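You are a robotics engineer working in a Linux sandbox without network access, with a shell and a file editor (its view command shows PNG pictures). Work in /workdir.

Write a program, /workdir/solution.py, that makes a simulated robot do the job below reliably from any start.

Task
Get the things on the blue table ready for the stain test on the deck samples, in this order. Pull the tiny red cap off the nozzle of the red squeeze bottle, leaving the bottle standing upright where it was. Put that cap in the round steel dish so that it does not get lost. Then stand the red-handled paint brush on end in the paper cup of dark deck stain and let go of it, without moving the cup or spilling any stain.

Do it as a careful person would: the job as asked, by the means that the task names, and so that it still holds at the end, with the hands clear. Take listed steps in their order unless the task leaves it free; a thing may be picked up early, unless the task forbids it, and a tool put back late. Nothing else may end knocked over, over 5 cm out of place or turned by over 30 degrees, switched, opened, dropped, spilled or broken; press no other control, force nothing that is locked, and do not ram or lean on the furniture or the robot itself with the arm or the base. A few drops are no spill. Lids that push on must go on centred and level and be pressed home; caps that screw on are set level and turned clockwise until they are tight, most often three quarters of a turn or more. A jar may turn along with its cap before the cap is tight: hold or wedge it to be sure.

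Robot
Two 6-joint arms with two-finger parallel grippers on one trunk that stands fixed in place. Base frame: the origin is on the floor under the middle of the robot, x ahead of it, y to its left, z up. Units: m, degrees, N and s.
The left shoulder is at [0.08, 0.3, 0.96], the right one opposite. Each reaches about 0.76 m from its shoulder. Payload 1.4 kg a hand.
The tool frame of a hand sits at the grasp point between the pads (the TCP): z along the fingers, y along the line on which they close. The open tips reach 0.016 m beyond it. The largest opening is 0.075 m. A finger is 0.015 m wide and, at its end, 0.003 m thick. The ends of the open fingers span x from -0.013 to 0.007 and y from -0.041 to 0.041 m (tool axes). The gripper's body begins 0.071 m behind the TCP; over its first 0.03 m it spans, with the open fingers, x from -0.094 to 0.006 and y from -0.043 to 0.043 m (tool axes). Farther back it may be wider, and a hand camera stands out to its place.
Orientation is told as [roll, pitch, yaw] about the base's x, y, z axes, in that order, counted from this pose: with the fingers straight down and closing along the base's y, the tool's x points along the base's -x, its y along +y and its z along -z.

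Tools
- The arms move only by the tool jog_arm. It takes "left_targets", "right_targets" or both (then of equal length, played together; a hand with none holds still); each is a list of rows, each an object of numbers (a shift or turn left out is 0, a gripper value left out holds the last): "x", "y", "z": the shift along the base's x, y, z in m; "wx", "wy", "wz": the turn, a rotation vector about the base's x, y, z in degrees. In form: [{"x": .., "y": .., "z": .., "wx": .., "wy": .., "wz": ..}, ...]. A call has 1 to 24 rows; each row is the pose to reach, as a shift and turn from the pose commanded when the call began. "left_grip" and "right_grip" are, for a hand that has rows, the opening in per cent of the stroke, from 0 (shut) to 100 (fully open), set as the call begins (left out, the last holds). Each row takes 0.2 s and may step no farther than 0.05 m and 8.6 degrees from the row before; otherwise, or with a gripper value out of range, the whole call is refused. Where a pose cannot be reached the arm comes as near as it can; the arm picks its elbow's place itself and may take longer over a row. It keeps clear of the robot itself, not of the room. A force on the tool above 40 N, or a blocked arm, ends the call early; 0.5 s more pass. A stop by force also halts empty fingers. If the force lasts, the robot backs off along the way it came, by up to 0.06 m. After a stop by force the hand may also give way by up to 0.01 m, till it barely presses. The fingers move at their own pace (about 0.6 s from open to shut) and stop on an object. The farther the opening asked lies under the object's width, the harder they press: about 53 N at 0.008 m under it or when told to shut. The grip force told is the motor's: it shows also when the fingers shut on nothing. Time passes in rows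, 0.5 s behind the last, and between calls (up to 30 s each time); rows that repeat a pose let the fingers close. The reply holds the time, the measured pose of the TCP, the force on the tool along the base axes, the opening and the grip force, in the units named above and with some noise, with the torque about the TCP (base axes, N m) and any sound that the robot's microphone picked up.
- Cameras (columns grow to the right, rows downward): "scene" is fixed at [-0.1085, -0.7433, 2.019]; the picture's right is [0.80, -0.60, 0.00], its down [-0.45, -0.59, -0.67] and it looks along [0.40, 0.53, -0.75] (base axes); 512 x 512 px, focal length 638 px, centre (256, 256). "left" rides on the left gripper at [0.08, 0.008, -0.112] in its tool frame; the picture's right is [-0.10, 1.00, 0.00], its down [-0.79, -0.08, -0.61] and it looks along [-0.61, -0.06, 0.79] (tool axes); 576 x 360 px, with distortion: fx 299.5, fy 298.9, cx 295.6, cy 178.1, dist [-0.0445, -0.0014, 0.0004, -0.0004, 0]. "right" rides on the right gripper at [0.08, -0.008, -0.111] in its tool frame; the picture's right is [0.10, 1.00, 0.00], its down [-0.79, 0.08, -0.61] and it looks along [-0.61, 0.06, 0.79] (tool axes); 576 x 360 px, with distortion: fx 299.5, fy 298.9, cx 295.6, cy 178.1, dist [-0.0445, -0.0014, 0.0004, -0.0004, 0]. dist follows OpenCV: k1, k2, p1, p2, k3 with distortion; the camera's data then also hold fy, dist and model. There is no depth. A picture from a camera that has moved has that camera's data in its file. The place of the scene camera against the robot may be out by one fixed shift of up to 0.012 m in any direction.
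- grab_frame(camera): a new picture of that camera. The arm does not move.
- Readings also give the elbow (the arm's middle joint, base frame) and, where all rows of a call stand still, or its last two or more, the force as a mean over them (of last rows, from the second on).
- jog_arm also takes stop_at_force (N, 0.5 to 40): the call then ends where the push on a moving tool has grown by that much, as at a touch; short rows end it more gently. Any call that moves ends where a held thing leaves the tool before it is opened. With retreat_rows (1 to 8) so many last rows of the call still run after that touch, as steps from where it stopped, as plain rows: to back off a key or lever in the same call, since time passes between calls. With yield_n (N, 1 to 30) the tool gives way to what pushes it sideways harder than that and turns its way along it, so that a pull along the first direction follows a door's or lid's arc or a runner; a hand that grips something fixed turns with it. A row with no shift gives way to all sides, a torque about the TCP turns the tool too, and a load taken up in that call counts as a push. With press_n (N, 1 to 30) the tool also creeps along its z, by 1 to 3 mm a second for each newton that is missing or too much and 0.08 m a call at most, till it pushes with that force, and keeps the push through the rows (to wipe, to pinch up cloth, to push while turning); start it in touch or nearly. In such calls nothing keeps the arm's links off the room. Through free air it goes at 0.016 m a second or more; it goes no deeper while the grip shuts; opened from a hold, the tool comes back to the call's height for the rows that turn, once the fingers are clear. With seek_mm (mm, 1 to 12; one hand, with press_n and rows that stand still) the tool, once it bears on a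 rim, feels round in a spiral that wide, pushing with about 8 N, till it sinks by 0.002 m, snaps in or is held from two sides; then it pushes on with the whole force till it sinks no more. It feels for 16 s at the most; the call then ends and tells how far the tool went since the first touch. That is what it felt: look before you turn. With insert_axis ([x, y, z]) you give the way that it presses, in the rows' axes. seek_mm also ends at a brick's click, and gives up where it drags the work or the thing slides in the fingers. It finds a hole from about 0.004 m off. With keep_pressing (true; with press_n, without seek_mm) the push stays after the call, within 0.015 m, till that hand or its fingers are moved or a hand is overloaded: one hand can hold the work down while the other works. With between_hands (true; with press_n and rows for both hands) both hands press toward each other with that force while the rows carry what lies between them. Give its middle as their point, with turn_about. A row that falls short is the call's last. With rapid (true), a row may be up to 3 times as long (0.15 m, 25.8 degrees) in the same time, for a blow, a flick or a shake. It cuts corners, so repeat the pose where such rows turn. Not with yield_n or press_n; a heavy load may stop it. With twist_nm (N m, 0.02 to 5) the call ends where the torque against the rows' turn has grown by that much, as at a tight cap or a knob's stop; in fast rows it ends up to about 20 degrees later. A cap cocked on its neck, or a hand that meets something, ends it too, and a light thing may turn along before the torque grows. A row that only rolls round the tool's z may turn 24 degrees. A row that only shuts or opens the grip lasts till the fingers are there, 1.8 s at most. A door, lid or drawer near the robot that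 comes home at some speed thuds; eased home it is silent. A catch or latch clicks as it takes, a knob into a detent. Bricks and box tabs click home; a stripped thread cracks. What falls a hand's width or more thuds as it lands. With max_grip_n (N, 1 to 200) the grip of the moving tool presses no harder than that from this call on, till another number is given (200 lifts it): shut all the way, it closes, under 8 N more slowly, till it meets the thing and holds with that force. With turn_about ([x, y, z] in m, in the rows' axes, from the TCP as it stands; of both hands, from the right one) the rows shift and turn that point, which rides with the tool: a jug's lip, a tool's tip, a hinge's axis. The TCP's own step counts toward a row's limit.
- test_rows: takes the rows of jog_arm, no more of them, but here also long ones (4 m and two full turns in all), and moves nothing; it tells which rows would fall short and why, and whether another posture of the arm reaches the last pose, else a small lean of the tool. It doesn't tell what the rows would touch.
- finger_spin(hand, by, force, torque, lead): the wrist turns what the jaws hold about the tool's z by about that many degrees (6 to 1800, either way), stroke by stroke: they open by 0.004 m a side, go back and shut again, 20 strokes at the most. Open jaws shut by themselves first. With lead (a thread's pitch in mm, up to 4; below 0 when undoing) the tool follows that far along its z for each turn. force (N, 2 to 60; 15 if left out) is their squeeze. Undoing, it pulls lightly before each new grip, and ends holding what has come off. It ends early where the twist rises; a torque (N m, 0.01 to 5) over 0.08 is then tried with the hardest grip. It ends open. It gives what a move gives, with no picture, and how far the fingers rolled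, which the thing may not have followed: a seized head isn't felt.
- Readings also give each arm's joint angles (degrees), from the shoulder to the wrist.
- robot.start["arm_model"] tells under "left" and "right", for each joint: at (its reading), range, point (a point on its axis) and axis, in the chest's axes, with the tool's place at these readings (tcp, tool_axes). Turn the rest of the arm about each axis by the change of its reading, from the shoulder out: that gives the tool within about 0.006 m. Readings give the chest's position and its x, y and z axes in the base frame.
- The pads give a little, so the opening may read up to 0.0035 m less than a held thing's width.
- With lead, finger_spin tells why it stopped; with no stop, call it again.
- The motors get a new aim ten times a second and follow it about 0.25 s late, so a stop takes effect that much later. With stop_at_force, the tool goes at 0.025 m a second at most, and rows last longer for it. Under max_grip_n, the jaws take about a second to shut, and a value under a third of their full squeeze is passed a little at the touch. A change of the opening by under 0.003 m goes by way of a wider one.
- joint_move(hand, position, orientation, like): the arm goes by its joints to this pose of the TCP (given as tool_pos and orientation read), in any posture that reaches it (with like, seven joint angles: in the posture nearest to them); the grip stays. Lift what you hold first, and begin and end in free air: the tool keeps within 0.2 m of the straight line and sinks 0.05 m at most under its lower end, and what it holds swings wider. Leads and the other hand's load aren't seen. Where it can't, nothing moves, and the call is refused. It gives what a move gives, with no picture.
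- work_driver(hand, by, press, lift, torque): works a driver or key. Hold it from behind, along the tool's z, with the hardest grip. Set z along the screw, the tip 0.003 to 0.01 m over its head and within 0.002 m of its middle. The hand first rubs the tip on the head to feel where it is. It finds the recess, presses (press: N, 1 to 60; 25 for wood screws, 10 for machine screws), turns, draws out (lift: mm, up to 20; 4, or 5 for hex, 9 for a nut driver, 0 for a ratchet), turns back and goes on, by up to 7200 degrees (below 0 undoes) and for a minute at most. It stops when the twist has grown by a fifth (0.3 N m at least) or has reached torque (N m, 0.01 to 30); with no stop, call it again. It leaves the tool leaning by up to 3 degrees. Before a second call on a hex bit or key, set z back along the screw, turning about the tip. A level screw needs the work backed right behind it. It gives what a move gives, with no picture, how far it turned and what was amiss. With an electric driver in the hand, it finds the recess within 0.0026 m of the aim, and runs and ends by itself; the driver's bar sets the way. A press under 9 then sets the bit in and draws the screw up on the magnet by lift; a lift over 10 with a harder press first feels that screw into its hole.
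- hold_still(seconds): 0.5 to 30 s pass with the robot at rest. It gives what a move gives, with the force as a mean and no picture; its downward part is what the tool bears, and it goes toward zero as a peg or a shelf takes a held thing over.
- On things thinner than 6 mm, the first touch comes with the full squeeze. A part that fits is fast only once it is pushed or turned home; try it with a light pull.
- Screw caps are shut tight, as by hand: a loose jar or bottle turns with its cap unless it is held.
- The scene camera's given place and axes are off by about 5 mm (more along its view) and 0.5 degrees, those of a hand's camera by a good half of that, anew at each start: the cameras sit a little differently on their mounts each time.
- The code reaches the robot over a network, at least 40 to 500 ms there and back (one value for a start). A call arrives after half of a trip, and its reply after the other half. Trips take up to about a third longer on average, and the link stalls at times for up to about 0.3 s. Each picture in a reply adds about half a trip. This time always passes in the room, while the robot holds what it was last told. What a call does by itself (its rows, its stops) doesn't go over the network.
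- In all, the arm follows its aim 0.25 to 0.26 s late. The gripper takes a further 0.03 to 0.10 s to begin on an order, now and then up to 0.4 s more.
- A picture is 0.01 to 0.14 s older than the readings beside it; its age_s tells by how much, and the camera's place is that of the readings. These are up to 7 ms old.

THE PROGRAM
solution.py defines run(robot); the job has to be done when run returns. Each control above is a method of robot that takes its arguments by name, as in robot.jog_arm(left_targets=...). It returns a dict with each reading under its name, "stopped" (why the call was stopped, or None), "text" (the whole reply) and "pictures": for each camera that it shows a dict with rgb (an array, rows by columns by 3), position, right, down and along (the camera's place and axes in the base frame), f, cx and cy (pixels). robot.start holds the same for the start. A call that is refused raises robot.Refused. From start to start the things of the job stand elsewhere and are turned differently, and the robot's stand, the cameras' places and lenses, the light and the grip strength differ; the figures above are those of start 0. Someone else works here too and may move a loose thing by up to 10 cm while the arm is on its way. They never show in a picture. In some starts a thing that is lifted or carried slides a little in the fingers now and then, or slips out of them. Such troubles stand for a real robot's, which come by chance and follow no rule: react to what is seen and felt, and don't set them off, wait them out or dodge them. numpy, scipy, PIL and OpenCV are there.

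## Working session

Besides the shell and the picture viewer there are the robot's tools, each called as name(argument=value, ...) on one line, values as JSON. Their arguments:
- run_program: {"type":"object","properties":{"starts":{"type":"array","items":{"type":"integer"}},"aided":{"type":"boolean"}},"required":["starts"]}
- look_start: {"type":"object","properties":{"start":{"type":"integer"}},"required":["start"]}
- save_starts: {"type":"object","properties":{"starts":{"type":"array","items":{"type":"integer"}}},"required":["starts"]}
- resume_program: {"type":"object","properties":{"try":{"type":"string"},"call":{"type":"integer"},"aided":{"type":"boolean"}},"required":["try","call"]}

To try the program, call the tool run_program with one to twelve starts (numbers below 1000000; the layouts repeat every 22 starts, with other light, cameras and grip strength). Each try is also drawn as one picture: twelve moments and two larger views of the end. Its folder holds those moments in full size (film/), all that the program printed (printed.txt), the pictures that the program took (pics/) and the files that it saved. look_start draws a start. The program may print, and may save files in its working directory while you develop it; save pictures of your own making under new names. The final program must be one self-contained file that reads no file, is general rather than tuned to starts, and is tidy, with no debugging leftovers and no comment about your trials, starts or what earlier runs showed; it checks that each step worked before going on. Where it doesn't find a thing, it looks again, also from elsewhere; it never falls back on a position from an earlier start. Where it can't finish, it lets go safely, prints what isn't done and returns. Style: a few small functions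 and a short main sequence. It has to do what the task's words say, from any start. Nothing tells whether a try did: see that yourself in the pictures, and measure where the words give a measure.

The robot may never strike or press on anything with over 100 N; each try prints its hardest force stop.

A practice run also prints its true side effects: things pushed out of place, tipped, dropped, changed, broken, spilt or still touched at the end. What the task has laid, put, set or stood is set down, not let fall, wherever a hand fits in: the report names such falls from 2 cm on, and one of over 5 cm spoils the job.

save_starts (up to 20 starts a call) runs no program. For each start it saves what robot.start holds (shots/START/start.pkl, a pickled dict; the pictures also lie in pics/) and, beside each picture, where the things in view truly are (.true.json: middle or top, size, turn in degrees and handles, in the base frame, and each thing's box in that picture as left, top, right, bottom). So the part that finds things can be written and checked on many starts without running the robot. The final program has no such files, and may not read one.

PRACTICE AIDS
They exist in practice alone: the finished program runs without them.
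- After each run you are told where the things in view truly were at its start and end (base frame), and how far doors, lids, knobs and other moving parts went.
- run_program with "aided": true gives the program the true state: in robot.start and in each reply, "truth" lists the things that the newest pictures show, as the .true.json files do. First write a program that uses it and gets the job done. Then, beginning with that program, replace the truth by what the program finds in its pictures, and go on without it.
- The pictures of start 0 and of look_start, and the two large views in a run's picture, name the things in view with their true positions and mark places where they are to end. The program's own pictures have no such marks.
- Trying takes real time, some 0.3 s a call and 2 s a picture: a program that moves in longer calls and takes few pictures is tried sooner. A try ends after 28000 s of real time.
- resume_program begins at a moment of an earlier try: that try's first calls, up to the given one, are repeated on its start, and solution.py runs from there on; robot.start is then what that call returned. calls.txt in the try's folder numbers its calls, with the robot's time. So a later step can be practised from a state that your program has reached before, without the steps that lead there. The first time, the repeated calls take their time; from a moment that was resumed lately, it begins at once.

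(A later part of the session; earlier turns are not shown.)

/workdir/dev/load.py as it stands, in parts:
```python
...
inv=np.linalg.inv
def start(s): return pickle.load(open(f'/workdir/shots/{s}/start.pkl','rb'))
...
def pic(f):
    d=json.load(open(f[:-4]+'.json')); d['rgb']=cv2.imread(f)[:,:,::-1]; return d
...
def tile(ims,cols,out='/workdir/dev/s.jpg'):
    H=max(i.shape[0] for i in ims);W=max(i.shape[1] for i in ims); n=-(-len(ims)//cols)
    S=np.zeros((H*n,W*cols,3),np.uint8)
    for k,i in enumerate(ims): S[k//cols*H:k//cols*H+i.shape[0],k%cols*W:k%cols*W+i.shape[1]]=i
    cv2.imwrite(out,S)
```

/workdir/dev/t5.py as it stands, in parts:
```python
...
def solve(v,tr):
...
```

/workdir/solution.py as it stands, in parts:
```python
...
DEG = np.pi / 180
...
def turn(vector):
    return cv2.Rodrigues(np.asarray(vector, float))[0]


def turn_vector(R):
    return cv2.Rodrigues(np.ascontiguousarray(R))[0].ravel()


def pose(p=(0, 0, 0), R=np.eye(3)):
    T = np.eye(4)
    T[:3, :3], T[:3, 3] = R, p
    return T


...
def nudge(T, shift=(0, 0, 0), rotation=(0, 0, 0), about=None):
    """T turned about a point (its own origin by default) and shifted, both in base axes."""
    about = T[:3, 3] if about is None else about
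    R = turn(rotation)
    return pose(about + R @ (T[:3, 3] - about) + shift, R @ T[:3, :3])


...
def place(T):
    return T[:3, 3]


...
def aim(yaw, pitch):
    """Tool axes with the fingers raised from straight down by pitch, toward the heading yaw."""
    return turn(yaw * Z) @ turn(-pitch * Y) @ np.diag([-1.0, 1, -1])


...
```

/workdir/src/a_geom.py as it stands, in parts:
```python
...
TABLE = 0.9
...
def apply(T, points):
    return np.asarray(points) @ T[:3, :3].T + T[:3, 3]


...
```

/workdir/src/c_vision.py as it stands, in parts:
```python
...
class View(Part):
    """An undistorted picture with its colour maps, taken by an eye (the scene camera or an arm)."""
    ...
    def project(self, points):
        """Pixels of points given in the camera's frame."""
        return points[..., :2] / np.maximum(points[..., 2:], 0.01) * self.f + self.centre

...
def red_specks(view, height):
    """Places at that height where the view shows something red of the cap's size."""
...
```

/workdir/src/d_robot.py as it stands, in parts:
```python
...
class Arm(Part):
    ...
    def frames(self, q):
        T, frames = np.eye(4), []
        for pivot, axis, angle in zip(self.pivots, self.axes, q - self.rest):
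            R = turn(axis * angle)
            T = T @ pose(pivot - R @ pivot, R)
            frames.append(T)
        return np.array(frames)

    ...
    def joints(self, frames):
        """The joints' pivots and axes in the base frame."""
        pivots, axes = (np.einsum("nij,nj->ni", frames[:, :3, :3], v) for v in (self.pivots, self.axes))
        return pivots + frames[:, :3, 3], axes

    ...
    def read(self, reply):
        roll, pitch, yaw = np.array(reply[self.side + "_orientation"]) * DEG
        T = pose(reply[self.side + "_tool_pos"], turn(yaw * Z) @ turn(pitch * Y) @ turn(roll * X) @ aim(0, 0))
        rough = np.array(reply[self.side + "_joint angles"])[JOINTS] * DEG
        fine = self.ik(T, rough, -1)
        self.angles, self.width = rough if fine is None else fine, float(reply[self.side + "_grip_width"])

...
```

resume_program(try="runs/021_start66", call=39)

```text
start 66: the program ran to its end; ended at 69 s after 2 calls; force stops 0; side effects: none; picture: runs/027_start66/film.png
truly, at the start (base frame, m): red squeeze bottle middle [0.727, 0.015, 1.006], turned -180.0 degrees; nozzle cap middle [0.727, 0.015, 1.119], turned -180.0 degrees; steel parts dish middle [0.454, 0.183, 0.921], turned 121.0 degrees; paint brush middle [0.442, -0.085, 0.908], turned -28.0 degrees; stain cup top [0.634, -0.24, 0.905], turned 45.0 degrees
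truly, at the end (base frame, m): red squeeze bottle middle [0.727, 0.015, 0.995]; nozzle cap middle [0.726, 0.015, 1.097], turned 178.0 degrees; steel parts dish middle [0.454, 0.183, 0.921], turned 121.0 degrees; paint brush middle [0.442, -0.085, 0.908], turned -28.0 degrees; red can cap middle [0.808, 0.112, 1.082], turned -165.0 degrees; spray paint can middle [0.808, 0.112, 0.991], turned -165.0 degrees; drill direction switch middle [0.922, 0.169, 1.073], slid to 0.0 (shut 0.0, open 0.006); cordless drill middle [0.926, 0.162, 1.044], turned -78.0 degrees; plastic deck sample middle [0.877, -0.162, 0.988], turned -89.0 degrees; drill trigger middle [0.92, 0.191, 1.051], slid to -0.0 (shut 0.0, open 0.008); drill clutch ring middle [0.917, 0.206, 1.108], turned to 210.0 degrees (shut 0.0, open 330.0); drill chuck middle [0.909, 0.245, 1.108], turned to 0.0 degrees (shut 0.0, open 360.0); cup of deck stain middle [0.634, -0.24, 0.956], turned 45.0 degrees; black battery pack middle [0.923, 0.179, 0.925], turned -78.0 degrees; treated pine sample middle [0.877, -0.308, 0.988], turned -90.0 degrees; pine plank middle [0.882, -0.317, 0.957], turned -90.0 degrees
truly, parts that move: drill direction switch slides from 0 (shut) to 6 (open) mm: 0 at the start, 0 to 0 on the way, 0 at the end; drill trigger slides from 0 (shut) to 8 (open) mm: -0 at the start, -0 to -0 on the way, -0 at the end; drill clutch ring turns from 0 (shut) to 330 (open) degrees: 210 at the start, 210 to 210 on the way, 210 at the end; drill chuck turns from 0 (shut) to 360 (open) degrees: 0 at the start, 0 to 0 on the way, 0 at the end
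grip [ 0.2  0.3 -0.8] [0.  0.1 0.1] 0.4 0.0116 0.0 pop stopped in row 3 (left hand): the held thing left the tool; the commanded pose is now the measured one
```

resume_program(try="runs/021_start71", call=39)

```text
start 71: the program ran to its end; ended at 62 s after 2 calls; force stops 0; side effects: ketchup/cap is still touched; picture: runs/028_start71/film.png
truly, at the start (base frame, m): red squeeze bottle middle [0.604, -0.018, 1.006], turned -77.0 degrees; nozzle cap middle [0.604, -0.018, 1.119], turned -77.0 degrees; steel parts dish middle [0.44, 0.014, 0.921], turned -155.0 degrees; paint brush middle [0.495, -0.246, 0.908], turned -138.0 degrees; stain cup top [0.526, -0.417, 0.905], turned -127.0 degrees; cup of deck stain middle [0.526, -0.417, 0.956], turned -127.0 degrees
truly, at the end (base frame, m): red squeeze bottle middle [0.604, -0.018, 1.006], turned -77.0 degrees; nozzle cap middle [0.604, -0.018, 1.119], turned -77.0 degrees; steel parts dish middle [0.44, 0.014, 0.921], turned -155.0 degrees; paint brush middle [0.495, -0.246, 0.908], turned -138.0 degrees; red can cap middle [0.808, 0.012, 1.082], turned -165.0 degrees; spray paint can middle [0.808, 0.012, 0.991], turned -165.0 degrees; drill clutch ring middle [0.917, 0.106, 1.108], turned to 210.0 degrees (shut 0.0, open 330.0); cordless drill middle [0.926, 0.062, 1.044], turned -78.0 degrees; drill chuck middle [0.909, 0.145, 1.108], turned to 0.0 degrees (shut 0.0, open 360.0); plastic deck sample middle [0.877, -0.262, 0.988], turned -89.0 degrees; cup of deck stain middle [0.526, -0.417, 0.956], turned -127.0 degrees
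truly, parts that move: drill clutch ring turns from 0 (shut) to 330 (open) degrees: 210 at the start, 210 to 210 on the way, 210 at the end; drill chuck turns from 0 (shut) to 360 (open) degrees: 0 at the start, 0 to 0 on the way, 0 at the end
grip [ 0.2  1.1 -3.7] [0.5 0.6 0. ] 0.1 0.0115 0.1  stopped in row 2 (left hand): the held thing left the tool; the commanded pose is now the measured one
```

```bash
cd /workdir; cat > dev/e10.py <<'E'
SIDE='left'
def rd(r):
    roll, pitch, yaw = np.array(r[SIDE+"_orientation"]) * DEG
    return pose(r[SIDE+"_tool_pos"], turn(yaw * Z) @ turn(pitch * Y) @ turn(roll * X) @ aim(0, 0))
def go(robot,r,G):
    for _ in range(5):
        T=rd(r); d=place(G)-place(T); w=turn_vector(G[:3,:3]@T[:3,:3].T)/DEG
        if norm(d)<.001: break
        r=robot.jog_arm(**{SIDE+'_targets':[dict(zip(('x','y','z','wx','wy','wz'),(np.r_[d,w]*s).tolist())) for s in (.5,1)]})
    return r
def run(robot):
    r=robot.start; T0=rd(r)
    for dz in (13,11,9,7.5,6,4.5,3,1.5,0):
        r=go(robot,r,nudge(T0,dz*.001*Z)); a=place(rd(r))-place(T0)
        r=robot.jog_arm(**{SIDE+'_targets':[{}]*4, SIDE+'_grip':0},max_grip_n=200)
        g=robot.grab_frame(camera=SIDE); t=[t['centre'][2] for t in g['truth'] if t['name'][:5] in('red s','nozzl')]
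        print(dz,(a*1000).round(1),((place(rd(r))-place(T0))*1000).round(1),r[SIDE+'_grip_width'],r[SIDE+'_grip_force'],r.get('heard',''),r['stopped'] or '',t)
        if r.get('heard'): break
        r=robot.jog_arm(**{SIDE+'_targets':[{}]*3, SIDE+'_grip':40})
E
cat src/a*.py dev/e10.py > solution.py
```

```text
(no output)
```

resume_program(try="runs/021_start68", call=35, aided=true)

```text
start 68: the program ran to its end; ended at 128 s after 52 calls; force stops 0; side effects: none; picture: runs/029_start68/film.png
truly, at the start (base frame, m): red squeeze bottle middle [0.788, 0.303, 1.006], turned 23.0 degrees; steel parts dish middle [0.451, 0.174, 0.921], turned -96.0 degrees; paint brush middle [0.448, -0.069, 0.908], turned -129.0 degrees; cup of deck stain middle [0.647, -0.199, 0.956], turned -50.0 degrees
truly, at the end (base frame, m): red squeeze bottle middle [0.788, 0.304, 1.006], turned 23.0 degrees; nozzle cap middle [0.788, 0.304, 1.119], turned 24.0 degrees; steel parts dish middle [0.451, 0.174, 0.921], turned -96.0 degrees; paint brush middle [0.448, -0.069, 0.908], turned -129.0 degrees; red can cap middle [0.858, 0.212, 1.082], turned -165.0 degrees; spray paint can middle [0.858, 0.212, 0.991], turned -165.0 degrees; drill chuck middle [0.959, 0.345, 1.108], turned to 0.0 degrees (shut 0.0, open 360.0); drill clutch ring middle [0.967, 0.306, 1.108], turned to 210.0 degrees (shut 0.0, open 330.0); drill direction switch middle [0.972, 0.269, 1.073], slid to 0.0 (shut 0.0, open 0.006); drill trigger middle [0.97, 0.291, 1.051], slid to -0.0 (shut 0.0, open 0.008); cordless drill middle [0.976, 0.262, 1.044], turned -78.0 degrees; black battery pack middle [0.973, 0.279, 0.925], turned -78.0 degrees; plastic deck sample middle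 [0.927, -0.062, 0.988], turned -89.0 degrees
truly, parts that move: drill chuck turns from 0 (shut) to 360 (open) degrees: 0 at the start, 0 to 0 on the way, 0 at the end; drill clutch ring turns from 0 (shut) to 330 (open) degrees: 210 at the start, 210 to 210 on the way, 210 at the end; drill direction switch slides from 0 (shut) to 6 (open) mm: 0 at the start, 0 to 0 on the way, 0 at the end; drill trigger slides from 0 (shut) to 8 (open) mm: -0 at the start, -0 to -0 on the way, -0 at the end
13 [-0.7  0.3 12. ] [-1.   0.3 12.5] 0.0052 57.0   [1.007, 1.119]
11 [-0.6  0.5 10.9] [-0.7  0.  11.2] 0.0057 56.8   [1.006, 1.119]
9 [0.4 0.  8.1] [ 0.4 -0.5  7.5] 0.0066 56.7   [1.006, 1.119]
7.5 [0.4 0.1 6.8] [0.7 0.5 6.3] 0.0068 56.9   [1.006, 1.119]
6 [0.7 0.3 6.2] [0.7 0.1 6.1] 0.0066 57.1   [1.006, 1.119]
4.5 [ 0.3 -0.1  3. ] [ 0.3 -0.2  3. ] 0.0071 56.7   [1.006, 1.119]
3 [ 0.3 -0.3  3.2] [ 0.3 -0.3  3.2] 0.0072 57.1   [1.006, 1.119]
1.5 [-0.1 -0.6  1.3] [-0.2  0.4  1.7] 0.0077 57.4   [1.006, 1.119]
0 [-0.4  0.3  2.9] [-0.4  0.2  2.6] 0.0072 57.3   [1.007, 1.119]
```

resume_program(try="runs/021_start66", call=39, aided=true)

```text
start 66: the program ran to its end; ended at 139 s after 61 calls; force stops 0; side effects: none; picture: runs/030_start66/film.png
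truly, at the start (base frame, m): red squeeze bottle middle [0.727, 0.015, 1.006], turned -180.0 degrees; nozzle cap middle [0.727, 0.015, 1.119], turned -180.0 degrees; steel parts dish middle [0.454, 0.183, 0.921], turned 121.0 degrees; paint brush middle [0.442, -0.085, 0.908], turned -28.0 degrees; stain cup top [0.634, -0.24, 0.905], turned 45.0 degrees
truly, at the end (base frame, m): red squeeze bottle middle [0.726, 0.014, 0.995]; nozzle cap middle [0.726, 0.014, 1.119], turned -177.0 degrees; steel parts dish middle [0.454, 0.183, 0.921], turned 121.0 degrees; paint brush middle [0.442, -0.085, 0.908], turned -28.0 degrees; red can cap middle [0.808, 0.112, 1.082], turned -165.0 degrees; spray paint can middle [0.808, 0.112, 0.991], turned -165.0 degrees; drill direction switch middle [0.922, 0.169, 1.073], slid to 0.0 (shut 0.0, open 0.006); cordless drill middle [0.926, 0.162, 1.044], turned -78.0 degrees; plastic deck sample middle [0.877, -0.162, 0.988], turned -89.0 degrees; drill trigger middle [0.92, 0.191, 1.051], slid to -0.0 (shut 0.0, open 0.008); drill clutch ring middle [0.917, 0.206, 1.108], turned to 210.0 degrees (shut 0.0, open 330.0); drill chuck middle [0.909, 0.245, 1.108], turned to 0.0 degrees (shut 0.0, open 360.0); cup of deck stain middle [0.634, -0.24, 0.956], turned 45.0 degrees; black battery pack middle [0.923, 0.179, 0.925], turned -78.0 degrees; treated pine sample middle [0.877, -0.308, 0.988], turned -90.0 degrees; pine plank middle [0.882, -0.317, 0.957], turned -90.0 degrees
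truly, parts that move: drill direction switch slides from 0 (shut) to 6 (open) mm: 0 at the start, 0 to 0 on the way, 0 at the end; drill trigger slides from 0 (shut) to 8 (open) mm: -0 at the start, -0 to -0 on the way, -0 at the end; drill clutch ring turns from 0 (shut) to 330 (open) degrees: 210 at the start, 210 to 210 on the way, 210 at the end; drill chuck turns from 0 (shut) to 360 (open) degrees: 0 at the start, 0 to 0 on the way, 0 at the end
13 [-0.5 -0.1 13.2] [-0.6 -0.3 12.2] 0.0066 53.1   [1.006, 1.119]
11 [-0.5  0.3 10.3] [-0.5  0.3 10.3] 0.0069 52.4   [1.007, 1.119]
9 [-0.3 -0.8 11.7] [-0.1 -0.8 11.5] 0.0068 53.1   [1.007, 1.119]
7.5 [0.8 0.7 9.8] [ 0.4 -0.2 10.3] 0.0072 53.0   [1.006, 1.119]
6 [0.1 0.2 4.2] [0.2 0.3 4.1] 0.0075 53.1   [1.007, 1.119]
4.5 [0.3 0.5 4.1] [0.3 0.5 4.2] 0.0077 53.3   [1.006, 1.119]
3 [0.4 0.7 3.1] [-0.1  0.1  3. ] 0.0074 53.1   [0.995, 1.119]
1.5 [0.2 0.1 2.4] [0.2 0.  2.3] 0.0072 52.6   [0.995, 1.119]
0 [ 0.   0.5 -0.1] [-0.2 -0.4 -0.6] 0.0075 53.4   [0.995, 1.119]
```

resume_program(try="runs/021_start71", call=39, aided=true)

```text
start 71: the program ran to its end; ended at 124 s after 58 calls; force stops 0; side effects: none; picture: runs/031_start71/film.png
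truly, at the start (base frame, m): red squeeze bottle middle [0.604, -0.018, 1.006], turned -77.0 degrees; nozzle cap middle [0.604, -0.018, 1.119], turned -77.0 degrees; steel parts dish middle [0.44, 0.014, 0.921], turned -155.0 degrees; paint brush middle [0.495, -0.246, 0.908], turned -138.0 degrees; stain cup top [0.526, -0.417, 0.905], turned -127.0 degrees; cup of deck stain middle [0.526, -0.417, 0.956], turned -127.0 degrees
truly, at the end (base frame, m): red squeeze bottle middle [0.604, -0.018, 1.006], turned -77.0 degrees; nozzle cap middle [0.604, -0.018, 1.119], turned -78.0 degrees; steel parts dish middle [0.44, 0.014, 0.921], turned -155.0 degrees; paint brush middle [0.495, -0.246, 0.908], turned -138.0 degrees; red can cap middle [0.808, 0.012, 1.082], turned -165.0 degrees; spray paint can middle [0.808, 0.012, 0.991], turned -165.0 degrees; drill clutch ring middle [0.917, 0.106, 1.108], turned to 210.0 degrees (shut 0.0, open 330.0); cordless drill middle [0.926, 0.062, 1.044], turned -78.0 degrees; drill chuck middle [0.909, 0.145, 1.108], turned to 0.0 degrees (shut 0.0, open 360.0); plastic deck sample middle [0.877, -0.262, 0.988], turned -89.0 degrees; cup of deck stain middle [0.526, -0.417, 0.956], turned -127.0 degrees
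truly, parts that move: drill clutch ring turns from 0 (shut) to 330 (open) degrees: 210 at the start, 210 to 210 on the way, 210 at the end; drill chuck turns from 0 (shut) to 360 (open) degrees: 0 at the start, 0 to 0 on the way, 0 at the end
13 [-0.4  0.7 13.9] [-0.5  0.6 14.5] 0.0001 40.7   [1.006, 1.119]
11 [ 0.2  1.3 13.2] [ 0.4  1.3 14. ] 0.0 43.5   [1.006, 1.119]
9 [-0.5 -0.9  5.6] [-0.2 -0.5  5.9] 0.0065 55.8   [1.006, 1.119]
7.5 [0.2 0.1 7.8] [0.  0.  7.3] 0.0062 56.3   [1.007, 1.119]
6 [-0.1 -0.3  5.4] [-0.2 -0.4  5.5] 0.0061 56.1   [1.006, 1.119]
4.5 [-0.1 -0.1  5.4] [ 0.1 -0.1  4.6] 0.0067 55.7   [1.006, 1.119]
3 [0.3 0.7 3.6] [-0.3 -0.4  3.6] 0.0066 55.8   [1.006, 1.119]
1.5 [0.3 0.2 2. ] [0.3 0.3 1.9] 0.0072 56.2   [1.007, 1.119]
0 [ 0.   0.4 -2. ] [-0.3  0.8 -2.8] 0.0072 55.7   [1.006, 1.119]
```

resume_program(try="runs/021_start74", call=38, aided=true)

```text
start 74: the program ran to its end; ended at 64 s after 10 calls; force stops 0; side effects: ketchup/cap is still touched; picture: runs/032_start74/film.png
truly, at the start (base frame, m): red squeeze bottle middle [0.679, 0.071, 1.006], turned -134.0 degrees; nozzle cap middle [0.679, 0.071, 1.119], turned -134.0 degrees; steel parts dish middle [0.433, 0.167, 0.921], turned -10.0 degrees; paint brush middle [0.494, -0.077, 0.908], turned -151.0 degrees; cup of deck stain middle [0.56, -0.338, 0.956], turned 126.0 degrees
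truly, at the end (base frame, m): red squeeze bottle middle [0.679, 0.072, 1.006], turned -134.0 degrees; nozzle cap middle [0.679, 0.072, 1.119], turned -133.0 degrees; steel parts dish middle [0.433, 0.167, 0.921], turned -10.0 degrees; paint brush middle [0.494, -0.077, 0.908], turned -151.0 degrees; red can cap middle [0.858, 0.062, 1.082], turned -165.0 degrees; spray paint can middle [0.858, 0.062, 0.991], turned -165.0 degrees; drill clutch ring middle [0.967, 0.156, 1.108], turned to 210.0 degrees (shut 0.0, open 330.0); drill chuck middle [0.959, 0.195, 1.108], turned to 0.0 degrees (shut 0.0, open 360.0); cordless drill middle [0.976, 0.112, 1.044], turned -78.0 degrees; black battery pack middle [0.973, 0.129, 0.925], turned -78.0 degrees; plastic deck sample middle [0.927, -0.212, 0.988], turned -89.0 degrees
truly, parts that move: drill clutch ring turns from 0 (shut) to 330 (open) degrees: 210 at the start, 210 to 210 on the way, 210 at the end; drill chuck turns from 0 (shut) to 360 (open) degrees: 0 at the start, 0 to 0 on the way, 0 at the end
13 [ 0.2 -0.4 11.3] [ 0.  -0.5 11.6] 0.0059 55.1   [1.007, 1.119]
11 [ 0.  -0.3 11.3] [ 0.2 -0.3 12.5] 0.0055 55.1 pop  [1.006, 1.119]
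```

```bash
cd /workdir; cat dev/load.py; for d in 66 68 71 74; do echo == $d; grep "calibrate\|survey/fit\|survey " runs/021_start$d/trace.txt | cut -c1-260 | head -6; grep -B9 -m1 take_hold runs/021_start$d/trace.txt | cut -c1-170; done; ls runs/021_start66/pics | head -40
```

```text
import pickle,json,glob,sys,os,time
for _f in sorted(glob.glob('/workdir/src/*.py')): exec(compile(open(_f).read(),_f,'exec'))
np.set_printoptions(precision=4,suppress=True,linewidth=170)
inv=np.linalg.inv
def start(s): return pickle.load(open(f'/workdir/shots/{s}/start.pkl','rb'))
def truth_of(t):
    o={}
    for x in t:
        n=x['name']; c=x.get('centre',x.get('top'))
        if n.startswith('red sq'): o['bottle']=standing(c)
        if n.startswith('steel'): o['dish']=standing(c)
        if n.startswith('paint b'): o['brush']=lying(c,x['yaw']*DEG)
        if n.startswith('cup') or n.startswith('stain cup'): o['cup']=standing(c)
    return o
def truth(s):
    o={}
    for k in (s%22+22,s%22):
        for f in glob.glob(f'/workdir/shots/{k}/pics/*.true.json'): o.update(truth_of(json.load(open(f))['things']))
    return o
def pic(f):
    d=json.load(open(f[:-4]+'.json')); d['rgb']=cv2.imread(f)[:,:,::-1]; return d
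def draw(view,items,z=1,crop=None):
    im=cv2.resize(view.rgb[:,:,::-1].clip(0,255).astype(np.uint8),None,fx=z,fy=z,interpolation=cv2.INTER_CUBIC); allp=[]
    for sh,T in items:
        p,n,l,c=outline(view,sh,T); uv=view.project(apply(T,p)); allp+=list(uv)
        for q in uv: cv2.circle(im,tuple(np.rint((q+.5)*z-.5).astype(int).tolist()),1 if z>1 else 0,(0,255,0),-1)
    if crop:
        c=(np.clip(np.min(allp,0),0,view.size)+np.clip(np.max(allp,0),0,view.size))/2*z
        im=cv2.getRectSubPix(im,crop,tuple(np.rint(c).tolist()))
    return im
def tile(ims,cols,out='/workdir/dev/s.jpg'):
    H=max(i.shape[0] for i in ims);W=max(i.shape[1] for i in ims); n=-(-len(ims)//cols)
    S=np.zeros((H*n,W*cols,3),np.uint8)
    for k,i in enumerate(ims): S[k//cols*H:k//cols*H+i.shape[0],k%cols*W:k%cols*W+i.shape[1]]=i
    cv2.imwrite(out,S)
== 66
5 survey/look_around/calibrate ['finger', 'finger'] [[0.81, 0.8]] d [[0.0, 0.0, 0.0], [0.0, 0.0, 0.0]] [-0.1  3.5  0. ]
13 survey/look_around/calibrate ['finger', 'finger'] [[0.63, 0.86]] d [[0.0, 0.0, 0.0], [0.0, 0.0, 0.0]] [-3.3  1.6  2.4]
19 survey ['bottle', 'dish', 'cup', 'brush'] [[0.99, 1.0, 1.0, 0.9], [0.78, 0.87, 0.81, 0.99], [0.59, 1.0, 0.83, 0.98], [0.99, 0.76, 0.8, 0.99], [0.98, 1.0, 0.77, 0.93], [0.14, 0.54, 0.8, 0.94], [0.59, 1.0, 0.67, 0.94]] d [[13.0, -20.5, 0.0], [18.6, -22.7, 0.0
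21 pull_cap left grip 0.045 0.0451 0.0
24 pull_cap/watch/locate ['bottle'] [[0.95], [0.99]] d [[-0.0, -0.0, 0.0]] [ 0.6 -1.2  1.4 -1.5 -0.3 -2. ]
26 pull_cap left calls 2 miss [ 0.6 -0.7 -3.3] [ 0.   0.2 -0.1] F [1.8, 0.7, -0.6] t 55.5 w 0.0451
28 pull_cap/watch/locate ['bottle'] [[0.99], [1.0]] d [[0.0, 0.0, 0.0]] [ 0.5 -0.8  1.3 -1.5 -0.3 -2.4]
29 pull_cap left calls 1 miss [0.6 0.4 4.9] [-0.  -0.2  0.1] F [-7.7, 3.6, 0.0] t 58.4 w 0.0451
31 pull_cap/watch/locate ['bottle'] [[0.93], [1.0]] d [[0.1, 0.1, 0.0]] [ 0.5 -0.5  1.1 -1.6 -0.4 -2.8]
33 pull_cap left calls 2 miss [ 0.1 -0.7  1. ] [-0.1 -0.1 -0.1] F [-8.0, 3.1, -0.7] t 61.7 w 0.0451
35 pull_cap/watch/locate ['bottle'] [[0.95], [0.88]] d [[-0.1, -0.6, 0.0]] [ 0.5 -0.5  1.1 -1.8 -0.4 -2.8]
39 pull_cap left calls 4 miss [ 1.9 -0.3 -8.6] [0.2 0.9 0.3] F [11.0, -4.1, -0.1] t 66.6 w 0.0451
40 pull_cap/take_hold left grip 0 0.0079 30.1
== 68
5 survey/look_around/calibrate ['finger', 'finger'] [[0.81, 0.55]] d [[0.0, 0.0, 0.0], [0.0, 0.0, 0.0]] [ 0.9 -3.3 -2.8]
13 survey/look_around/calibrate ['finger', 'finger'] [[0.89, 0.8]] d [[0.0, 0.0, 0.0], [0.0, 0.0, 0.0]] [ 0.3 -0.3  4. ]
19 survey ['bottle', 'dish', 'cup', 'brush'] [[1.0, 1.0, 1.0, 0.96], [1.0, 0.87, 0.85, 0.89], [0.99, 1.0, 0.85, 0.88], [0.0, 0.73, 0.85, 0.92], [1.0, 1.0, 0.82, 0.96], [0.99, 0.49, 0.79, 0.96], [0.98, 1.0, 0.74, 0.95]] d [[-8.1, -5.8, 0.0], [-9.3, 5.8, 0.0], [
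21 pull_cap left grip 0.045 0.0449 0.0
24 pull_cap/watch/locate ['bottle'] [[0.99], [0.91]] d [[0.2, -0.0, 0.0]] [ 1.5 -0.4  0.3 -1.3  0.2 -2.2]
25 pull_cap left calls 1 miss [-2.  -1.3 -2.2] [-0.2  0.2 -0.4] F [-3.1, 0.5, -0.3] t 54.6 w 0.0449
27 pull_cap/watch/locate ['bottle'] [[1.0], [0.78]] d [[0.1, 0.1, 0.0]] [ 1.5 -0.4  0.3 -1.2  0.2 -2. ]
28 pull_cap left calls 1 miss [ 0.1 -1.6  0.3] [-0.2  0.5 -0. ] F [-7.9, 0.2, 0.1] t 57.7 w 0.0449
30 pull_cap/watch/locate ['bottle'] [[0.88], [0.69]] d [[0.2, 0.2, 0.0]] [ 1.6 -0.4  0.5 -1.3  0.3 -1.8]
32 pull_cap left calls 2 miss [1.  0.1 0.9] [0.3 0.  0.1] F [-14.0, 0.1, -1.7] t 61.0 w 0.0449
34 pull_cap/watch/locate ['bottle'] [[0.82], [0.45]] d [[0.1, 0.1, 0.0]] [ 1.8 -0.3  0.5 -1.3  0.2 -2. ]
35 pull_cap left calls 1 miss [ 0.5 -0.7 -0.7] [0.4 0.1 0. ] F [6.1, 0.0, 1.8] t 63.0 w 0.0449
36 pull_cap/take_hold left grip 0 0.0076 36.6
== 71
5 survey/look_around/calibrate ['finger', 'finger'] [[0.76, 0.7]] d [[0.0, 0.0, 0.0], [0.0, 0.0, 0.0]] [-2.6  0.   2.4]
13 survey/look_around/calibrate ['finger', 'finger'] [[0.65, 0.86]] d [[0.0, 0.0, 0.0], [0.0, 0.0, 0.0]] [ 3.6 -0.6 -3. ]
19 survey ['bottle', 'dish', 'cup', 'brush'] [[1.0, 1.0, 1.0, 0.92], [0.98, 1.0, 1.0, 0.87], [0.9, 1.0, 0.0, 0.48], [0.44, 1.0, 0.91, 0.87], [0.99, 1.0, 0.0, 0.94], [0.67, 1.0, 0.93, 0.95], [0.81, 1.0, 0.0, 0.64]] d [[-0.3, -2.3, 0.0], [1.1, -1.4, 0.0], [-1.6,
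21 pull_cap left grip 0.045 0.0448 0.1
24 pull_cap/watch/locate ['bottle'] [[1.0], [1.0]] d [[0.0, 0.0, 0.0]] [ 0.4 -0.3  0.6  0.3  1.8  0.7]
25 pull_cap left calls 1 miss [ 1.7 -0.6  1.3] [-0.1 -0.4 -0.3] F [-0.7, -0.5, 0.4] t 50.0 w 0.0448
27 pull_cap/watch/locate ['bottle'] [[0.96], [0.84]] d [[-0.2, 0.0, 0.0]] [0.6 0.2 0.4 0.1 1.7 0.8]
29 pull_cap left calls 2 miss [ 1.7 -1.   1.9] [-0.1 -0.4 -0.1] F [1.0, -0.9, 1.8] t 53.4 w 0.0448
31 pull_cap/watch/locate ['bottle'] [[1.0], [0.75]] d [[0.0, -0.0, 0.0]] [ 0.6  0.5  0.2 -0.1  1.7  0.5]
33 pull_cap left calls 2 miss [-0.7 -0.4 -0.6] [-0.1  0.3 -0.1] F [-5.2, 2.3, -0.7] t 55.8 w 0.0448
35 pull_cap/watch/locate ['bottle'] [[0.98], [0.65]] d [[-0.0, 0.1, 0.0]] [ 0.5  0.6  0.  -0.2  1.7  0.4]
39 pull_cap left calls 4 miss [ 0.9 -0.6 -2.3] [-0.   0.1  0. ] F [2.9, -2.4, 1.5] t 59.8 w 0.0448
40 pull_cap/take_hold left grip 0 0.0077 33.8
== 74
5 survey/look_around/calibrate ['finger', 'finger'] [[0.87, 0.79]] d [[0.0, 0.0, 0.0], [0.0, 0.0, 0.0]] [-2.2 -2.8  3.9]
13 survey/look_around/calibrate ['finger', 'finger'] [[0.8, 0.83]] d [[0.0, 0.0, 0.0], [0.0, 0.0, 0.0]] [ 0.6 -0.7 -1. ]
19 survey ['bottle', 'dish', 'cup', 'brush'] [[1.0, 0.98, 1.0, 0.92], [0.94, 0.9, 0.67, 0.97], [0.75, 1.0, 0.53, 0.84], [0.91, 0.84, 0.99, 0.93], [1.0, 0.91, 0.73, 0.97], [0.72, 0.6, 0.96, 0.97], [0.3, 0.95, 0.0, 0.98]] d [[-1.3, 1.5, 0.0], [1.1, 1.8, 0.0], [-
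21 pull_cap left grip 0.045 0.0449 0.1
24 pull_cap/watch/locate ['bottle'] [[0.98], [1.0]] d [[0.0, 0.0, 0.0]] [ 0.3 -0.5  0.1  0.2 -0.   0.1]
26 pull_cap left calls 2 miss [ 1.1 -1.4  4.5] [-0.3 -0.7 -0.1] F [0.7, 0.6, 2.4] t 47.7 w 0.0449
28 pull_cap/watch/locate ['bottle'] [[0.94], [1.0]] d [[-0.0, -0.0, 0.0]] [ 0.4 -0.5  0.3  0.4 -0.2  0.5]
29 pull_cap left calls 1 miss [-2.5 -1.2  0.3] [0.3 0.4 0.1] F [-0.7, 0.8, 1.5] t 49.7 w 0.0449
31 pull_cap/watch/locate ['bottle'] [[0.95], [1.0]] d [[0.0, -0.1, 0.0]] [ 0.4 -0.6  0.5  0.4 -0.2  0.5]
33 pull_cap left calls 2 miss [-0.2 -0.5 -1.7] [ 0.1 -0.  -0.1] F [-6.5, 2.6, -2.7] t 51.9 w 0.0449
35 pull_cap/watch/locate ['bottle'] [[0.88], [0.89]] d [[0.0, 0.0, 0.0]] [ 0.5 -0.4  0.6  0.1 -0.2  0.5]
38 pull_cap left calls 3 miss [ 0.7  0.7 -1.1] [0.2 0.4 0.1] F [-7.1, 2.5, -2.8] t 54.5 w 0.0449
39 !! pull_cap/take_hold/grip/grip/jog {'heard': 'pop'}
000_left.json
000_left.png
000_right.json
000_right.png
000_scene.json
000_scene.png
004_scene.json
004_scene.png
006_left.json
006_left.png
007_left.json
007_left.png
010_left.json
010_left.png
012_left.json
012_left.png
016_right.json
016_right.png
017_right.json
017_right.png
020_right.json
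020_right.png
022_right.json
022_right.png
025_scene.json
025_scene.png
029_left.json
029_left.png
030_scene.json
030_scene.png
033_left.json
033_left.png
034_scene.json
034_scene.png
036_left.json
036_left.png
037_scene.json
037_scene.png
040_left.json
040_left.png
```

```bash
cd /workdir; cat dev/steps.py; python3 dev/steps.py runs/021_start66 25 39 2>&1 | cut -c1-220; python3 dev/steps.py runs/012_start46 29 40 2>&1 | cut -c1-220; grep -h "calls" runs/021_*/trace.txt | awk '{for(i=1;i<=NF;i++) if($i=="calls") print $2,$(i+1)}' | sed 's/.*\///' | sort | uniq -c
```

```text
import pickle,sys,numpy as np
np.set_printoptions(precision=1,suppress=True,linewidth=200)
L=pickle.load(open(sys.argv[1]+'/log.pkl','rb')); a,b=map(int,sys.argv[2:4])
last=L[0][2]; off={'left':np.zeros(3),'right':np.zeros(3)}
for n,(name,k,r) in enumerate(L):
    if name!='jog_arm': continue
    side='left' if 'left_targets' in k else 'right'; rows=k[side+'_targets']; c=np.array([rows[-1][x] for x in 'xyz'])*1000; w=np.array([rows[-1]['w'+x] for x in 'xyz'])
    d=(np.array(r[side+'_tool_pos'])-last[side+'_tool_pos'])*1000; off[side]+=c-d
    if a<=n<=b: print(n,side[0],len(rows),'cmd',c,w,'got',d,'off',off[side],'dq',(np.array(r[side+'_joint angles'])-last[side+'_joint angles'])[[0,1,3,4,5,6]],'F',r[side+'_force'])
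    last=r
25 l 9 cmd [ 78.2 -37.   -4.2] [ -6.2 -13.7   0. ] got [ 78.7 -35.8 -11.1] off [ 3.4 -4.4  1. ] dq [  0.4  18.   -9.6 -22.3   0.3   0.6] F [-6.8, 2.4, -0.7]
26 l 1 cmd [-1.  -1.3  8.2] [-0.3 -1.1  0. ] got [-0.4 -2.   4.9] off [ 2.8 -3.7  4.4] dq [ 0.2 -0.1 -0.1 -0.6  0.1 -0.1] F [1.8, 0.7, -0.6]
29 l 6 cmd [ 44.9 -19.8   5.2] [ -6.5 -14.1  -0. ] got [ 45.  -19.3  11.1] off [ 2.7 -4.2 -1.6] dq [  0.1  14.9 -12.  -18.5   0.2   0.2] F [-7.7, 3.6, 0.0]
32 l 3 cmd [ 26.8 -11.8  -4.9] [-0.5  0.4 -0.2] got [ 24.8 -11.2  -0.9] off [ 4.7 -4.8 -5.6] dq [ -0.1   8.1 -13.5   4.1  -0.1   0.5] F [-13.0, 5.5, -0.8]
33 l 1 cmd [ 1.  -0.7 -3.2] [0.6 1.3 0.1] got [ 1.1 -1.4 -2.2] off [ 4.7 -4.1 -6.6] dq [ 0.1  0.2 -1.   2.1  0.1  0.1] F [-8.0, 3.1, -0.7]
36 l 1 cmd [ 0.4  0.4 -2.2] [0.1 0.3 0.1] got [ 1.6 -0.9 -1.8] off [ 3.4 -2.8 -7. ] dq [ 0.1  0.4 -0.7  0.6  0.   0. ] F [-13.6, 6.8, -1.2]
37 l 1 cmd [-1.9  1.   0.7] [ 0.  -0.   0.1] got [0.1 0.1 0.3] off [ 1.5 -1.9 -6.6] dq [-0.1  0.  -0.1 -0.1  0.   0. ] F [1.1, -0.2, 0.3]
38 l 1 cmd [-2.   0.9  0.4] [0.1 0.1 0.1] got [ 0.2  0.4 -0.7] off [-0.7 -1.4 -5.5] dq [0.1 0.  0.1 0.1 0.5 0. ] F [3.5, -1.3, 1.4]
39 l 1 cmd [-2.2  0.5  1.1] [ 0.2 -0.1 -0.2] got [-0.3  0.3 -7.5] off [-2.6 -1.1  3.2] dq [ 0.  -0.1  1.1  0.  -0.1  0. ] F [11.0, -4.1, -0.1]
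29 l 6 cmd [50.8  0.9 -2.7] [  0.4 -15.    0.2] got [50.9 -1.3 -0.7] off [ 3.5 -0.   0. ] dq [  0.2  15.8 -11.4 -19.4   0.4  -0.2] F [-9.3, 0.7, 1.1]
32 l 3 cmd [30.9  1.5 -0.1] [ 0.3 -0.2  0. ] got [31.3  1.2  6.3] off [ 3.1  0.2 -6.4] dq [ -0.1   9.  -16.7   6.4  -0.1  -0.3] F [-11.4, -0.4, -0.8]
33 l 1 cmd [-2.4  0.6 -4.9] [ 0.   1.  -0.1] got [-0.5  0.8 -7.1] off [ 1.2  0.  -4.2] dq [ 0.  -0.2  1.1 -0.1  0.  -0.1] F [3.8, 0.2, 0.1]
34 l 1 cmd [-1.9 -0.2  2.1] [-0.   0.2 -0.1] got [-0.2 -0.5 -3. ] off [-0.5  0.3  0.9] dq [0.  0.  0.5 0.  0.  0. ] F [10.8, 0.0, 0.5]
35 l 1 cmd [-1.7  0.3  5.1] [-0.  -0.2 -0.1] got [-0.2  0.9 -4.3] off [-1.9 -0.2 10.4] dq [-0.1 -0.3  0.5  0.6 -0.4  0.2] F [8.6, -0.4, -1.3]
38 l 1 cmd [ 1.2  2.2 11. ] [-0.3 -1.5  0.4] got [0.4 0.7 7.7] off [-1.1  1.3 13.7] dq [-0.1  0.  -1.1  0.4  0.1  0. ] F [-5.8, -0.1, -2.5]
39 l 1 cmd [-0.7  1.6  4.5] [-0.2 -0.8  0.2] got [-0.5  1.1  1.7] off [-1.3  1.8 16.5] dq [ 0.   0.   0.  -0.3  0.2  0. ] F [-2.2, -0.4, -1.0]
40 l 1 cmd [-0.2  0.5  2.8] [-0.1 -0.5 -0. ] got [-0.2  1.2  4. ] off [-1.3  1.1 15.2] dq [-0.1  0.  -0.4 -0.1  0.   0.5] F [-2.6, -1.6, -4.0]
     50 dip_brush 1
     21 dip_brush 2
      6 dip_brush 3
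      7 dip_brush 4
      2 lift 1
     35 pick_brush 1
      9 pick_brush 2
      2 pick_brush 3
      4 pick_brush 4
     57 pull_cap 1
     22 pull_cap 2
      7 pull_cap 3
      6 pull_cap 4
     12 put_cap_in_dish 1
     14 set_down 1
     11 set_down 2
      3 set_down 3
     90 tug 1
      1 tug 3
```

```bash
cd /workdir; cat > dev/band.py <<'E'
exec(open('/workdir/dev/load.py').read())
np.set_printoptions(precision=2)
class Rb:
    def __init__(s): s.start=start(0)
for d in sorted(glob.glob(sys.argv[1])):
    L=pickle.load(open(d+'/log.pkl','rb'))
    for side in ('left','right'):
        rb=Rb(); pics=rb.start['pictures']; rb.start=dict(L[0][2],pictures=pics)
        a=Arm(rb,side); cmd=a.fk(a.angles); rows=[]
        for name,k,r in L[1:]:
            if name!='jog_arm' or side+'_targets' not in k: continue
            q0=a.angles.copy(); a.read(r); row=k[side+'_targets'][-1]
            cmd=nudge(cmd,[row[x] for x in 'xyz'],np.array([row['w'+x] for x in 'xyz'])*DEG)
            if r['stopped']: cmd=a.fk(a.angles); break
            qc=a.ik(cmd,a.angles,-1)
            if qc is not None: rows.append(((qc-a.angles)/DEG,(a.angles-q0)/DEG,len(k[side+'_targets'])))
        off=np.array([r[0] for r in rows]); dq=np.array([r[1] for r in rows])
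        o=d[-10:]+' '+side[0]
        for j in range(6):
            p,m=off[(dq[:,j]>.3)&(dq[:,j]<25),j],off[(dq[:,j]<-.3)&(dq[:,j]>-25),j]
            o+=f' | {np.median(p):5.2f} {np.median(m):5.2f} s{(p.std()+m.std())/2:4.2f}' if len(p) and len(m) else ' |   -'
        print(o)
E
python3 dev/band.py 'runs/021_*' 2>&1 | cut -c1-170
```

```text
21_start66 l |  0.28 -0.34 s0.40 |  0.93 -0.39 s0.51 | -0.05 -0.97 s0.72 |  0.66 -0.10 s0.81 | -0.28 -0.12 s0.90 | -0.07  0.04 s0.39
21_start66 r |  0.00 -0.20 s0.36 |  0.64 -0.66 s0.36 |  0.05 -0.90 s0.46 |  0.79 -0.42 s0.40 |  0.17 -0.23 s0.58 |  0.18 -0.15 s0.20
21_start67 l |   - |  0.48 -0.06 s0.28 |  0.12 -0.53 s0.41 |  0.23 -0.28 s0.34 | -0.54  0.20 s0.56 | -0.45  0.04 s0.31
21_start67 r |  0.25 -0.17 s0.24 |  0.61 -0.45 s0.35 |  0.29 -0.46 s0.43 |  0.13 -0.55 s0.51 |  0.38 -0.23 s0.45 | -0.06 -0.25 s0.33
21_start68 l |  0.14 -0.19 s0.35 |  0.74 -0.32 s0.38 |  0.32 -0.58 s0.30 |  0.46 -0.52 s0.74 |  0.02  0.08 s0.45 | -0.03 -0.04 s0.27
21_start68 r |  0.13 -0.16 s0.34 |  0.68 -0.53 s0.33 |  0.26 -0.52 s0.38 |  0.34 -0.94 s0.64 |  0.23  0.00 s0.39 |  0.07  0.11 s0.21
21_start69 l |  0.14 -0.38 s0.00 |  0.53 -0.24 s0.34 |  0.42 -0.41 s0.31 |  0.40 -0.48 s0.20 | -0.20  0.06 s0.50 | -0.46  0.06 s0.24
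21_start69 r |  0.20 -0.01 s0.12 |  0.41 -0.12 s0.46 |  0.24 -0.40 s0.38 |  0.23 -0.96 s0.44 |  0.37  0.32 s0.33 |  0.20  0.24 s0.19
21_start70 l | -0.00 -0.48 s0.18 |  0.83 -0.39 s0.40 |  0.38 -0.53 s0.41 |  0.29 -0.37 s0.48 | -0.11  0.13 s0.45 | -0.22 -0.23 s0.28
21_start70 r |  0.18 -0.07 s0.23 |  0.39 -0.79 s0.41 |  0.32 -0.37 s0.39 |  0.35 -0.72 s0.52 |  0.21 -0.03 s0.46 |  0.05 -0.21 s0.32
21_start71 l |  0.09 -0.88 s0.03 |  0.75 -0.50 s0.30 |  0.18 -0.57 s0.52 |  0.25 -0.46 s0.99 | -0.11 -0.10 s0.42 |  0.08 -0.31 s0.27
21_start71 r |  0.18 -0.23 s0.35 |  0.35 -0.25 s0.36 |  0.22 -0.32 s0.51 |  0.15 -0.97 s0.67 |  0.04 -0.19 s0.40 |  0.10 -0.10 s0.29
21_start72 l |  0.07 -0.31 s0.11 |  0.75 -0.21 s0.04 |  0.35 -0.67 s0.09 |  0.47 -0.18 s0.27 | -0.08  0.10 s0.10 | -0.00  0.13 s0.01
21_start72 r |  0.11 -0.27 s0.09 |  0.44 -0.03 s0.39 |  0.23 -0.45 s0.34 |  0.42 -0.36 s0.52 | -0.02 -0.20 s0.60 | -0.36 -0.08 s0.22
21_start73 l |  0.24 -0.27 s0.06 |  0.67 -0.28 s0.22 |  0.08 -0.50 s0.25 |  0.40  0.01 s0.23 | -0.02  0.17 s0.27 | -0.10  0.25 s0.16
21_start73 r |  0.23 -0.19 s0.11 |  0.42 -0.50 s0.22 |  0.32 -0.50 s0.28 |  0.44 -0.59 s0.54 |  0.22  0.16 s0.32 |  0.12 -0.22 s0.16
21_start74 l |  0.21 -0.04 s0.25 |  0.60 -0.42 s0.36 |  0.24 -0.63 s0.52 |  0.20 -0.54 s0.54 | -0.04  0.02 s0.47 |  0.12 -0.10 s0.33
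21_start74 r |   - |  0.55 -0.14 s0.32 |  0.35 -0.73 s0.41 |  0.57 -0.58 s0.76 |  0.18  1.35 s0.46 |  0.05  0.54 s0.13
21_start76 l |  0.20  0.07 s0.14 |  0.66 -0.39 s0.31 |  0.22 -0.45 s0.30 |  0.21 -0.13 s0.32 | -1.09  0.00 s0.54 | -0.31  0.09 s0.22
21_start76 r |  0.29 -0.16 s0.10 |  0.42 -0.72 s0.22 |  0.26 -0.59 s0.34 |  0.24 -0.74 s0.44 |  0.31  0.01 s0.32 |  0.20  0.09 s0.17
21_start77 l |  0.17 -0.34 s0.12 |  0.76 -0.29 s0.27 |  0.30 -0.60 s0.30 |  0.38 -0.30 s0.39 |  0.23  0.90 s0.47 |  0.15  0.62 s0.30
21_start77 r |  0.23 -0.22 s0.02 |  0.72 -0.04 s0.30 |  0.15 -0.17 s0.47 |  0.09 -0.47 s0.90 |  0.05 -0.06 s0.45 |  0.11  0.00 s0.33
21_start78 l | -0.06 -0.35 s0.13 |  0.62 -0.42 s0.27 |  0.14 -0.54 s0.31 |  0.53 -0.19 s0.29 | -0.14 -0.08 s0.28 | -0.01 -0.13 s0.13
21_start78 r |  0.25  0.10 s0.25 |  0.44 -0.94 s0.36 |  0.34 -0.43 s0.30 |  0.09 -0.76 s0.57 |  0.20 -0.15 s0.44 |  0.35  0.02 s0.20
```

```bash
cd /workdir; cat > dev/play.py <<'E'
exec(open('/workdir/dev/load.py').read())
np.set_printoptions(precision=1)
class Rb:
    def __init__(s): s.start=start(0)
a=Arm(Rb(),'left'); rng=np.random.default_rng(0)
B=np.array([.25,.65,.5,.5,.25,.2])*DEG
def err(q,T,w):
    fr=a.frames(q); now=fr[-1]@a.rest_tool; p,ax=a.joints(fr)
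    return np.r_[np.cross(ax,place(now)-p).T,w*ax.T],np.r_[place(T)-place(now),w*turn_vector(T[:3,:3]@now[:3,:3].T)]
goals={'cap110':pose([.79,.3,1.12],aim(0,110*DEG)),'cap90':pose([.66,.15,1.12],aim(-.25,90*DEG)),'low':pose([.45,.1,.92],aim(-.4,10*DEG))}
for name,T in goals.items():
  q0=a.ik(T)
  for lam,w,gain,N in ((0,.2,1,4),(0,.2,1,10),(.1,.2,1,10),(.1,.1,1,10),(.15,.1,1,10),(.15,.1,1.4,10),(.1,.05,1,10),(.07,.1,1,10),(.15,.2,1.4,10)):
    out=[]
    for t in range(150):
        q=q0+rng.normal(size=6)*B*.8; c=q+B*rng.choice([-1,1,0],6); n=0
        while n<N:
            J,e=err(q,T,w); dq=J.T@np.linalg.solve(J@J.T+(lam**2+1e-9)*np.eye(6),e)
            if norm((J@dq)[:3])<.0015 and n: break
            c=c+dq*gain; b=B*rng.uniform(.7,1.2,6); q=np.where(abs(c-q)>B,c-np.sign(c-q)*b,q); n+=1
        J,e=err(q,T,1); out.append([n,*np.abs(e[:3])*1000,norm(e[3:])/DEG])
    out=np.array(out); print(name,lam,w,gain,N,'mean',out.mean(0),'p97',np.percentile(out,97,axis=0))
E
python3 dev/play.py
```

```text
cap110 0 0.2 1 4 mean [3.1 0.3 0.7 1.3 0.2] p97 [4.  0.9 1.5 3.9 0.5]
cap110 0 0.2 1 10 mean [4.5 0.2 0.5 0.8 0.2] p97 [10.   0.6  1.4  2.5  0.4]
cap110 0.1 0.2 1 10 mean [4.9 0.3 0.5 0.9 0.2] p97 [10.   0.9  1.3  2.8  0.4]
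cap110 0.1 0.1 1 10 mean [4.2 0.3 0.5 0.8 0.2] p97 [10.   0.8  1.3  2.7  0.5]
cap110 0.15 0.1 1 10 mean [4.6 0.4 0.5 0.9 0.3] p97 [10.   0.9  1.3  2.6  0.5]
cap110 0.15 0.1 1.4 10 mean [4.9 0.4 0.6 0.8 0.2] p97 [10.   1.   1.4  2.   0.5]
cap110 0.1 0.05 1 10 mean [4.3 0.3 0.5 0.8 0.3] p97 [10.   0.8  1.2  2.7  0.6]
cap110 0.07 0.1 1 10 mean [4.6 0.2 0.5 0.8 0.2] p97 [10.   0.7  1.3  2.5  0.5]
cap110 0.15 0.2 1.4 10 mean [5.  0.3 0.6 0.8 0.2] p97 [10.   1.   1.4  2.5  0.4]
cap90 0 0.2 1 4 mean [3.3 0.4 0.5 1.4 0.2] p97 [4.  1.  1.2 4.1 0.4]
cap90 0 0.2 1 10 mean [4.4 0.3 0.4 0.8 0.1] p97 [10.   1.   1.1  2.6  0.3]
cap90 0.1 0.2 1 10 mean [4.1 0.4 0.5 0.8 0.2] p97 [10.   1.   1.2  2.   0.4]
cap90 0.1 0.1 1 10 mean [3.8 0.4 0.5 0.7 0.2] p97 [10.   1.1  1.2  2.2  0.5]
cap90 0.15 0.1 1 10 mean [3.9 0.5 0.5 0.8 0.3] p97 [10.   1.4  1.2  1.9  0.5]
cap90 0.15 0.1 1.4 10 mean [4.1 0.4 0.5 0.7 0.2] p97 [10.   1.2  1.2  1.6  0.4]
cap90 0.1 0.05 1 10 mean [3.9 0.4 0.5 0.7 0.3] p97 [10.   1.   1.1  2.2  0.5]
cap90 0.07 0.1 1 10 mean [4.1 0.4 0.5 0.7 0.2] p97 [10.   1.1  1.1  1.6  0.4]
cap90 0.15 0.2 1.4 10 mean [3.9 0.4 0.5 0.8 0.2] p97 [9.5 1.2 1.3 1.6 0.4]
low 0 0.2 1 4 mean [2.8 0.5 0.4 0.8 0.2] p97 [4.  1.4 1.1 2.3 0.4]
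low 0 0.2 1 10 mean [3.3 0.5 0.4 0.6 0.2] p97 [8.5 1.3 1.  1.3 0.3]
low 0.1 0.2 1 10 mean [3.  0.5 0.4 0.6 0.2] p97 [6.  1.2 1.2 1.3 0.4]
low 0.1 0.1 1 10 mean [3.3 0.5 0.4 0.7 0.2] p97 [9.  1.2 1.2 1.5 0.4]
low 0.15 0.1 1 10 mean [2.9 0.6 0.5 0.7 0.2] p97 [8.5 1.5 1.1 1.5 0.5]
low 0.15 0.1 1.4 10 mean [2.8 0.6 0.5 0.8 0.3] p97 [7.5 1.4 1.1 1.5 0.5]
low 0.1 0.05 1 10 mean [3.4 0.5 0.4 0.6 0.3] p97 [9.5 1.3 1.2 1.4 0.5]
low 0.07 0.1 1 10 mean [3.2 0.5 0.4 0.7 0.2] p97 [9.5 1.2 1.1 1.4 0.4]
low 0.15 0.2 1.4 10 mean [3.3 0.5 0.5 0.7 0.2] p97 [7.  1.3 1.2 1.5 0.4]
```

```bash
cd /workdir; cat > dev/t14.py <<'E'
exec(open('/workdir/dev/load.py').read())
class Eye:
    def camera(s,v): return v.T
ims=[]
for d in sorted(glob.glob('runs/021_*'))+sorted(glob.glob('runs/012_start4*'))+['runs/012_start50']:
    fs=sorted(glob.glob(d+'/pics/*.png'))[3:10]; o=''
    for f in fs:
        v=View(pic(f),Eye())
        if 'scene' not in f: v.clear[275:]=0
        for p in red_specks(v,TABLE+.004):
            if .2<p[0]<1.0 and abs(p[1])<.7:
                o+=f' {os.path.basename(f)[:5]}{p[:2].round(2).tolist()}'
                uv=v.project(apply(inv(v.T),p)); ims.append(cv2.resize(cv2.getRectSubPix(v.rgb[:,:,::-1].clip(0,255).astype(np.uint8),(40,40),tuple(uv.tolist())),None,fx=3,fy=3))
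    print(d,o)
tile(ims,10)
E
python3 dev/t14.py
```

```text
runs/021_start66 
runs/021_start67  004_s[0.82, 0.22] 004_s[0.49, 0.01]
runs/021_start68 
runs/021_start69  004_s[0.75, 0.03] 006_l[0.51, 0.07] 007_l[0.51, 0.07] 010_l[0.48, 0.19] 016_r[0.89, 0.26] 017_r[0.89, 0.26]
runs/021_start70 
runs/021_start71  004_s[0.87, -0.08] 004_s[0.82, 0.02]
runs/021_start72  004_s[0.83, 0.1]
runs/021_start73 
runs/021_start74 
runs/021_start76  006_l[0.5, 0.28] 007_l[0.5, 0.28] 012_l[0.54, 0.18]
runs/021_start77  006_l[0.56, -0.22] 007_l[0.56, -0.22]
runs/021_start78 
runs/012_start44  006_l[0.86, 0.15] 007_l[0.86, 0.15] 012_l[0.86, 0.16] 016_r[0.89, 0.19] 017_r[0.89, 0.19]
runs/012_start46  007_l[0.98, 0.16]
runs/012_start50  006_l[0.98, -0.02] 007_l[0.99, -0.02] 016_r[0.84, 0.06] 017_r[0.85, 0.06] 017_r[0.92, 0.1] 017_r[0.99, 0.13]
```

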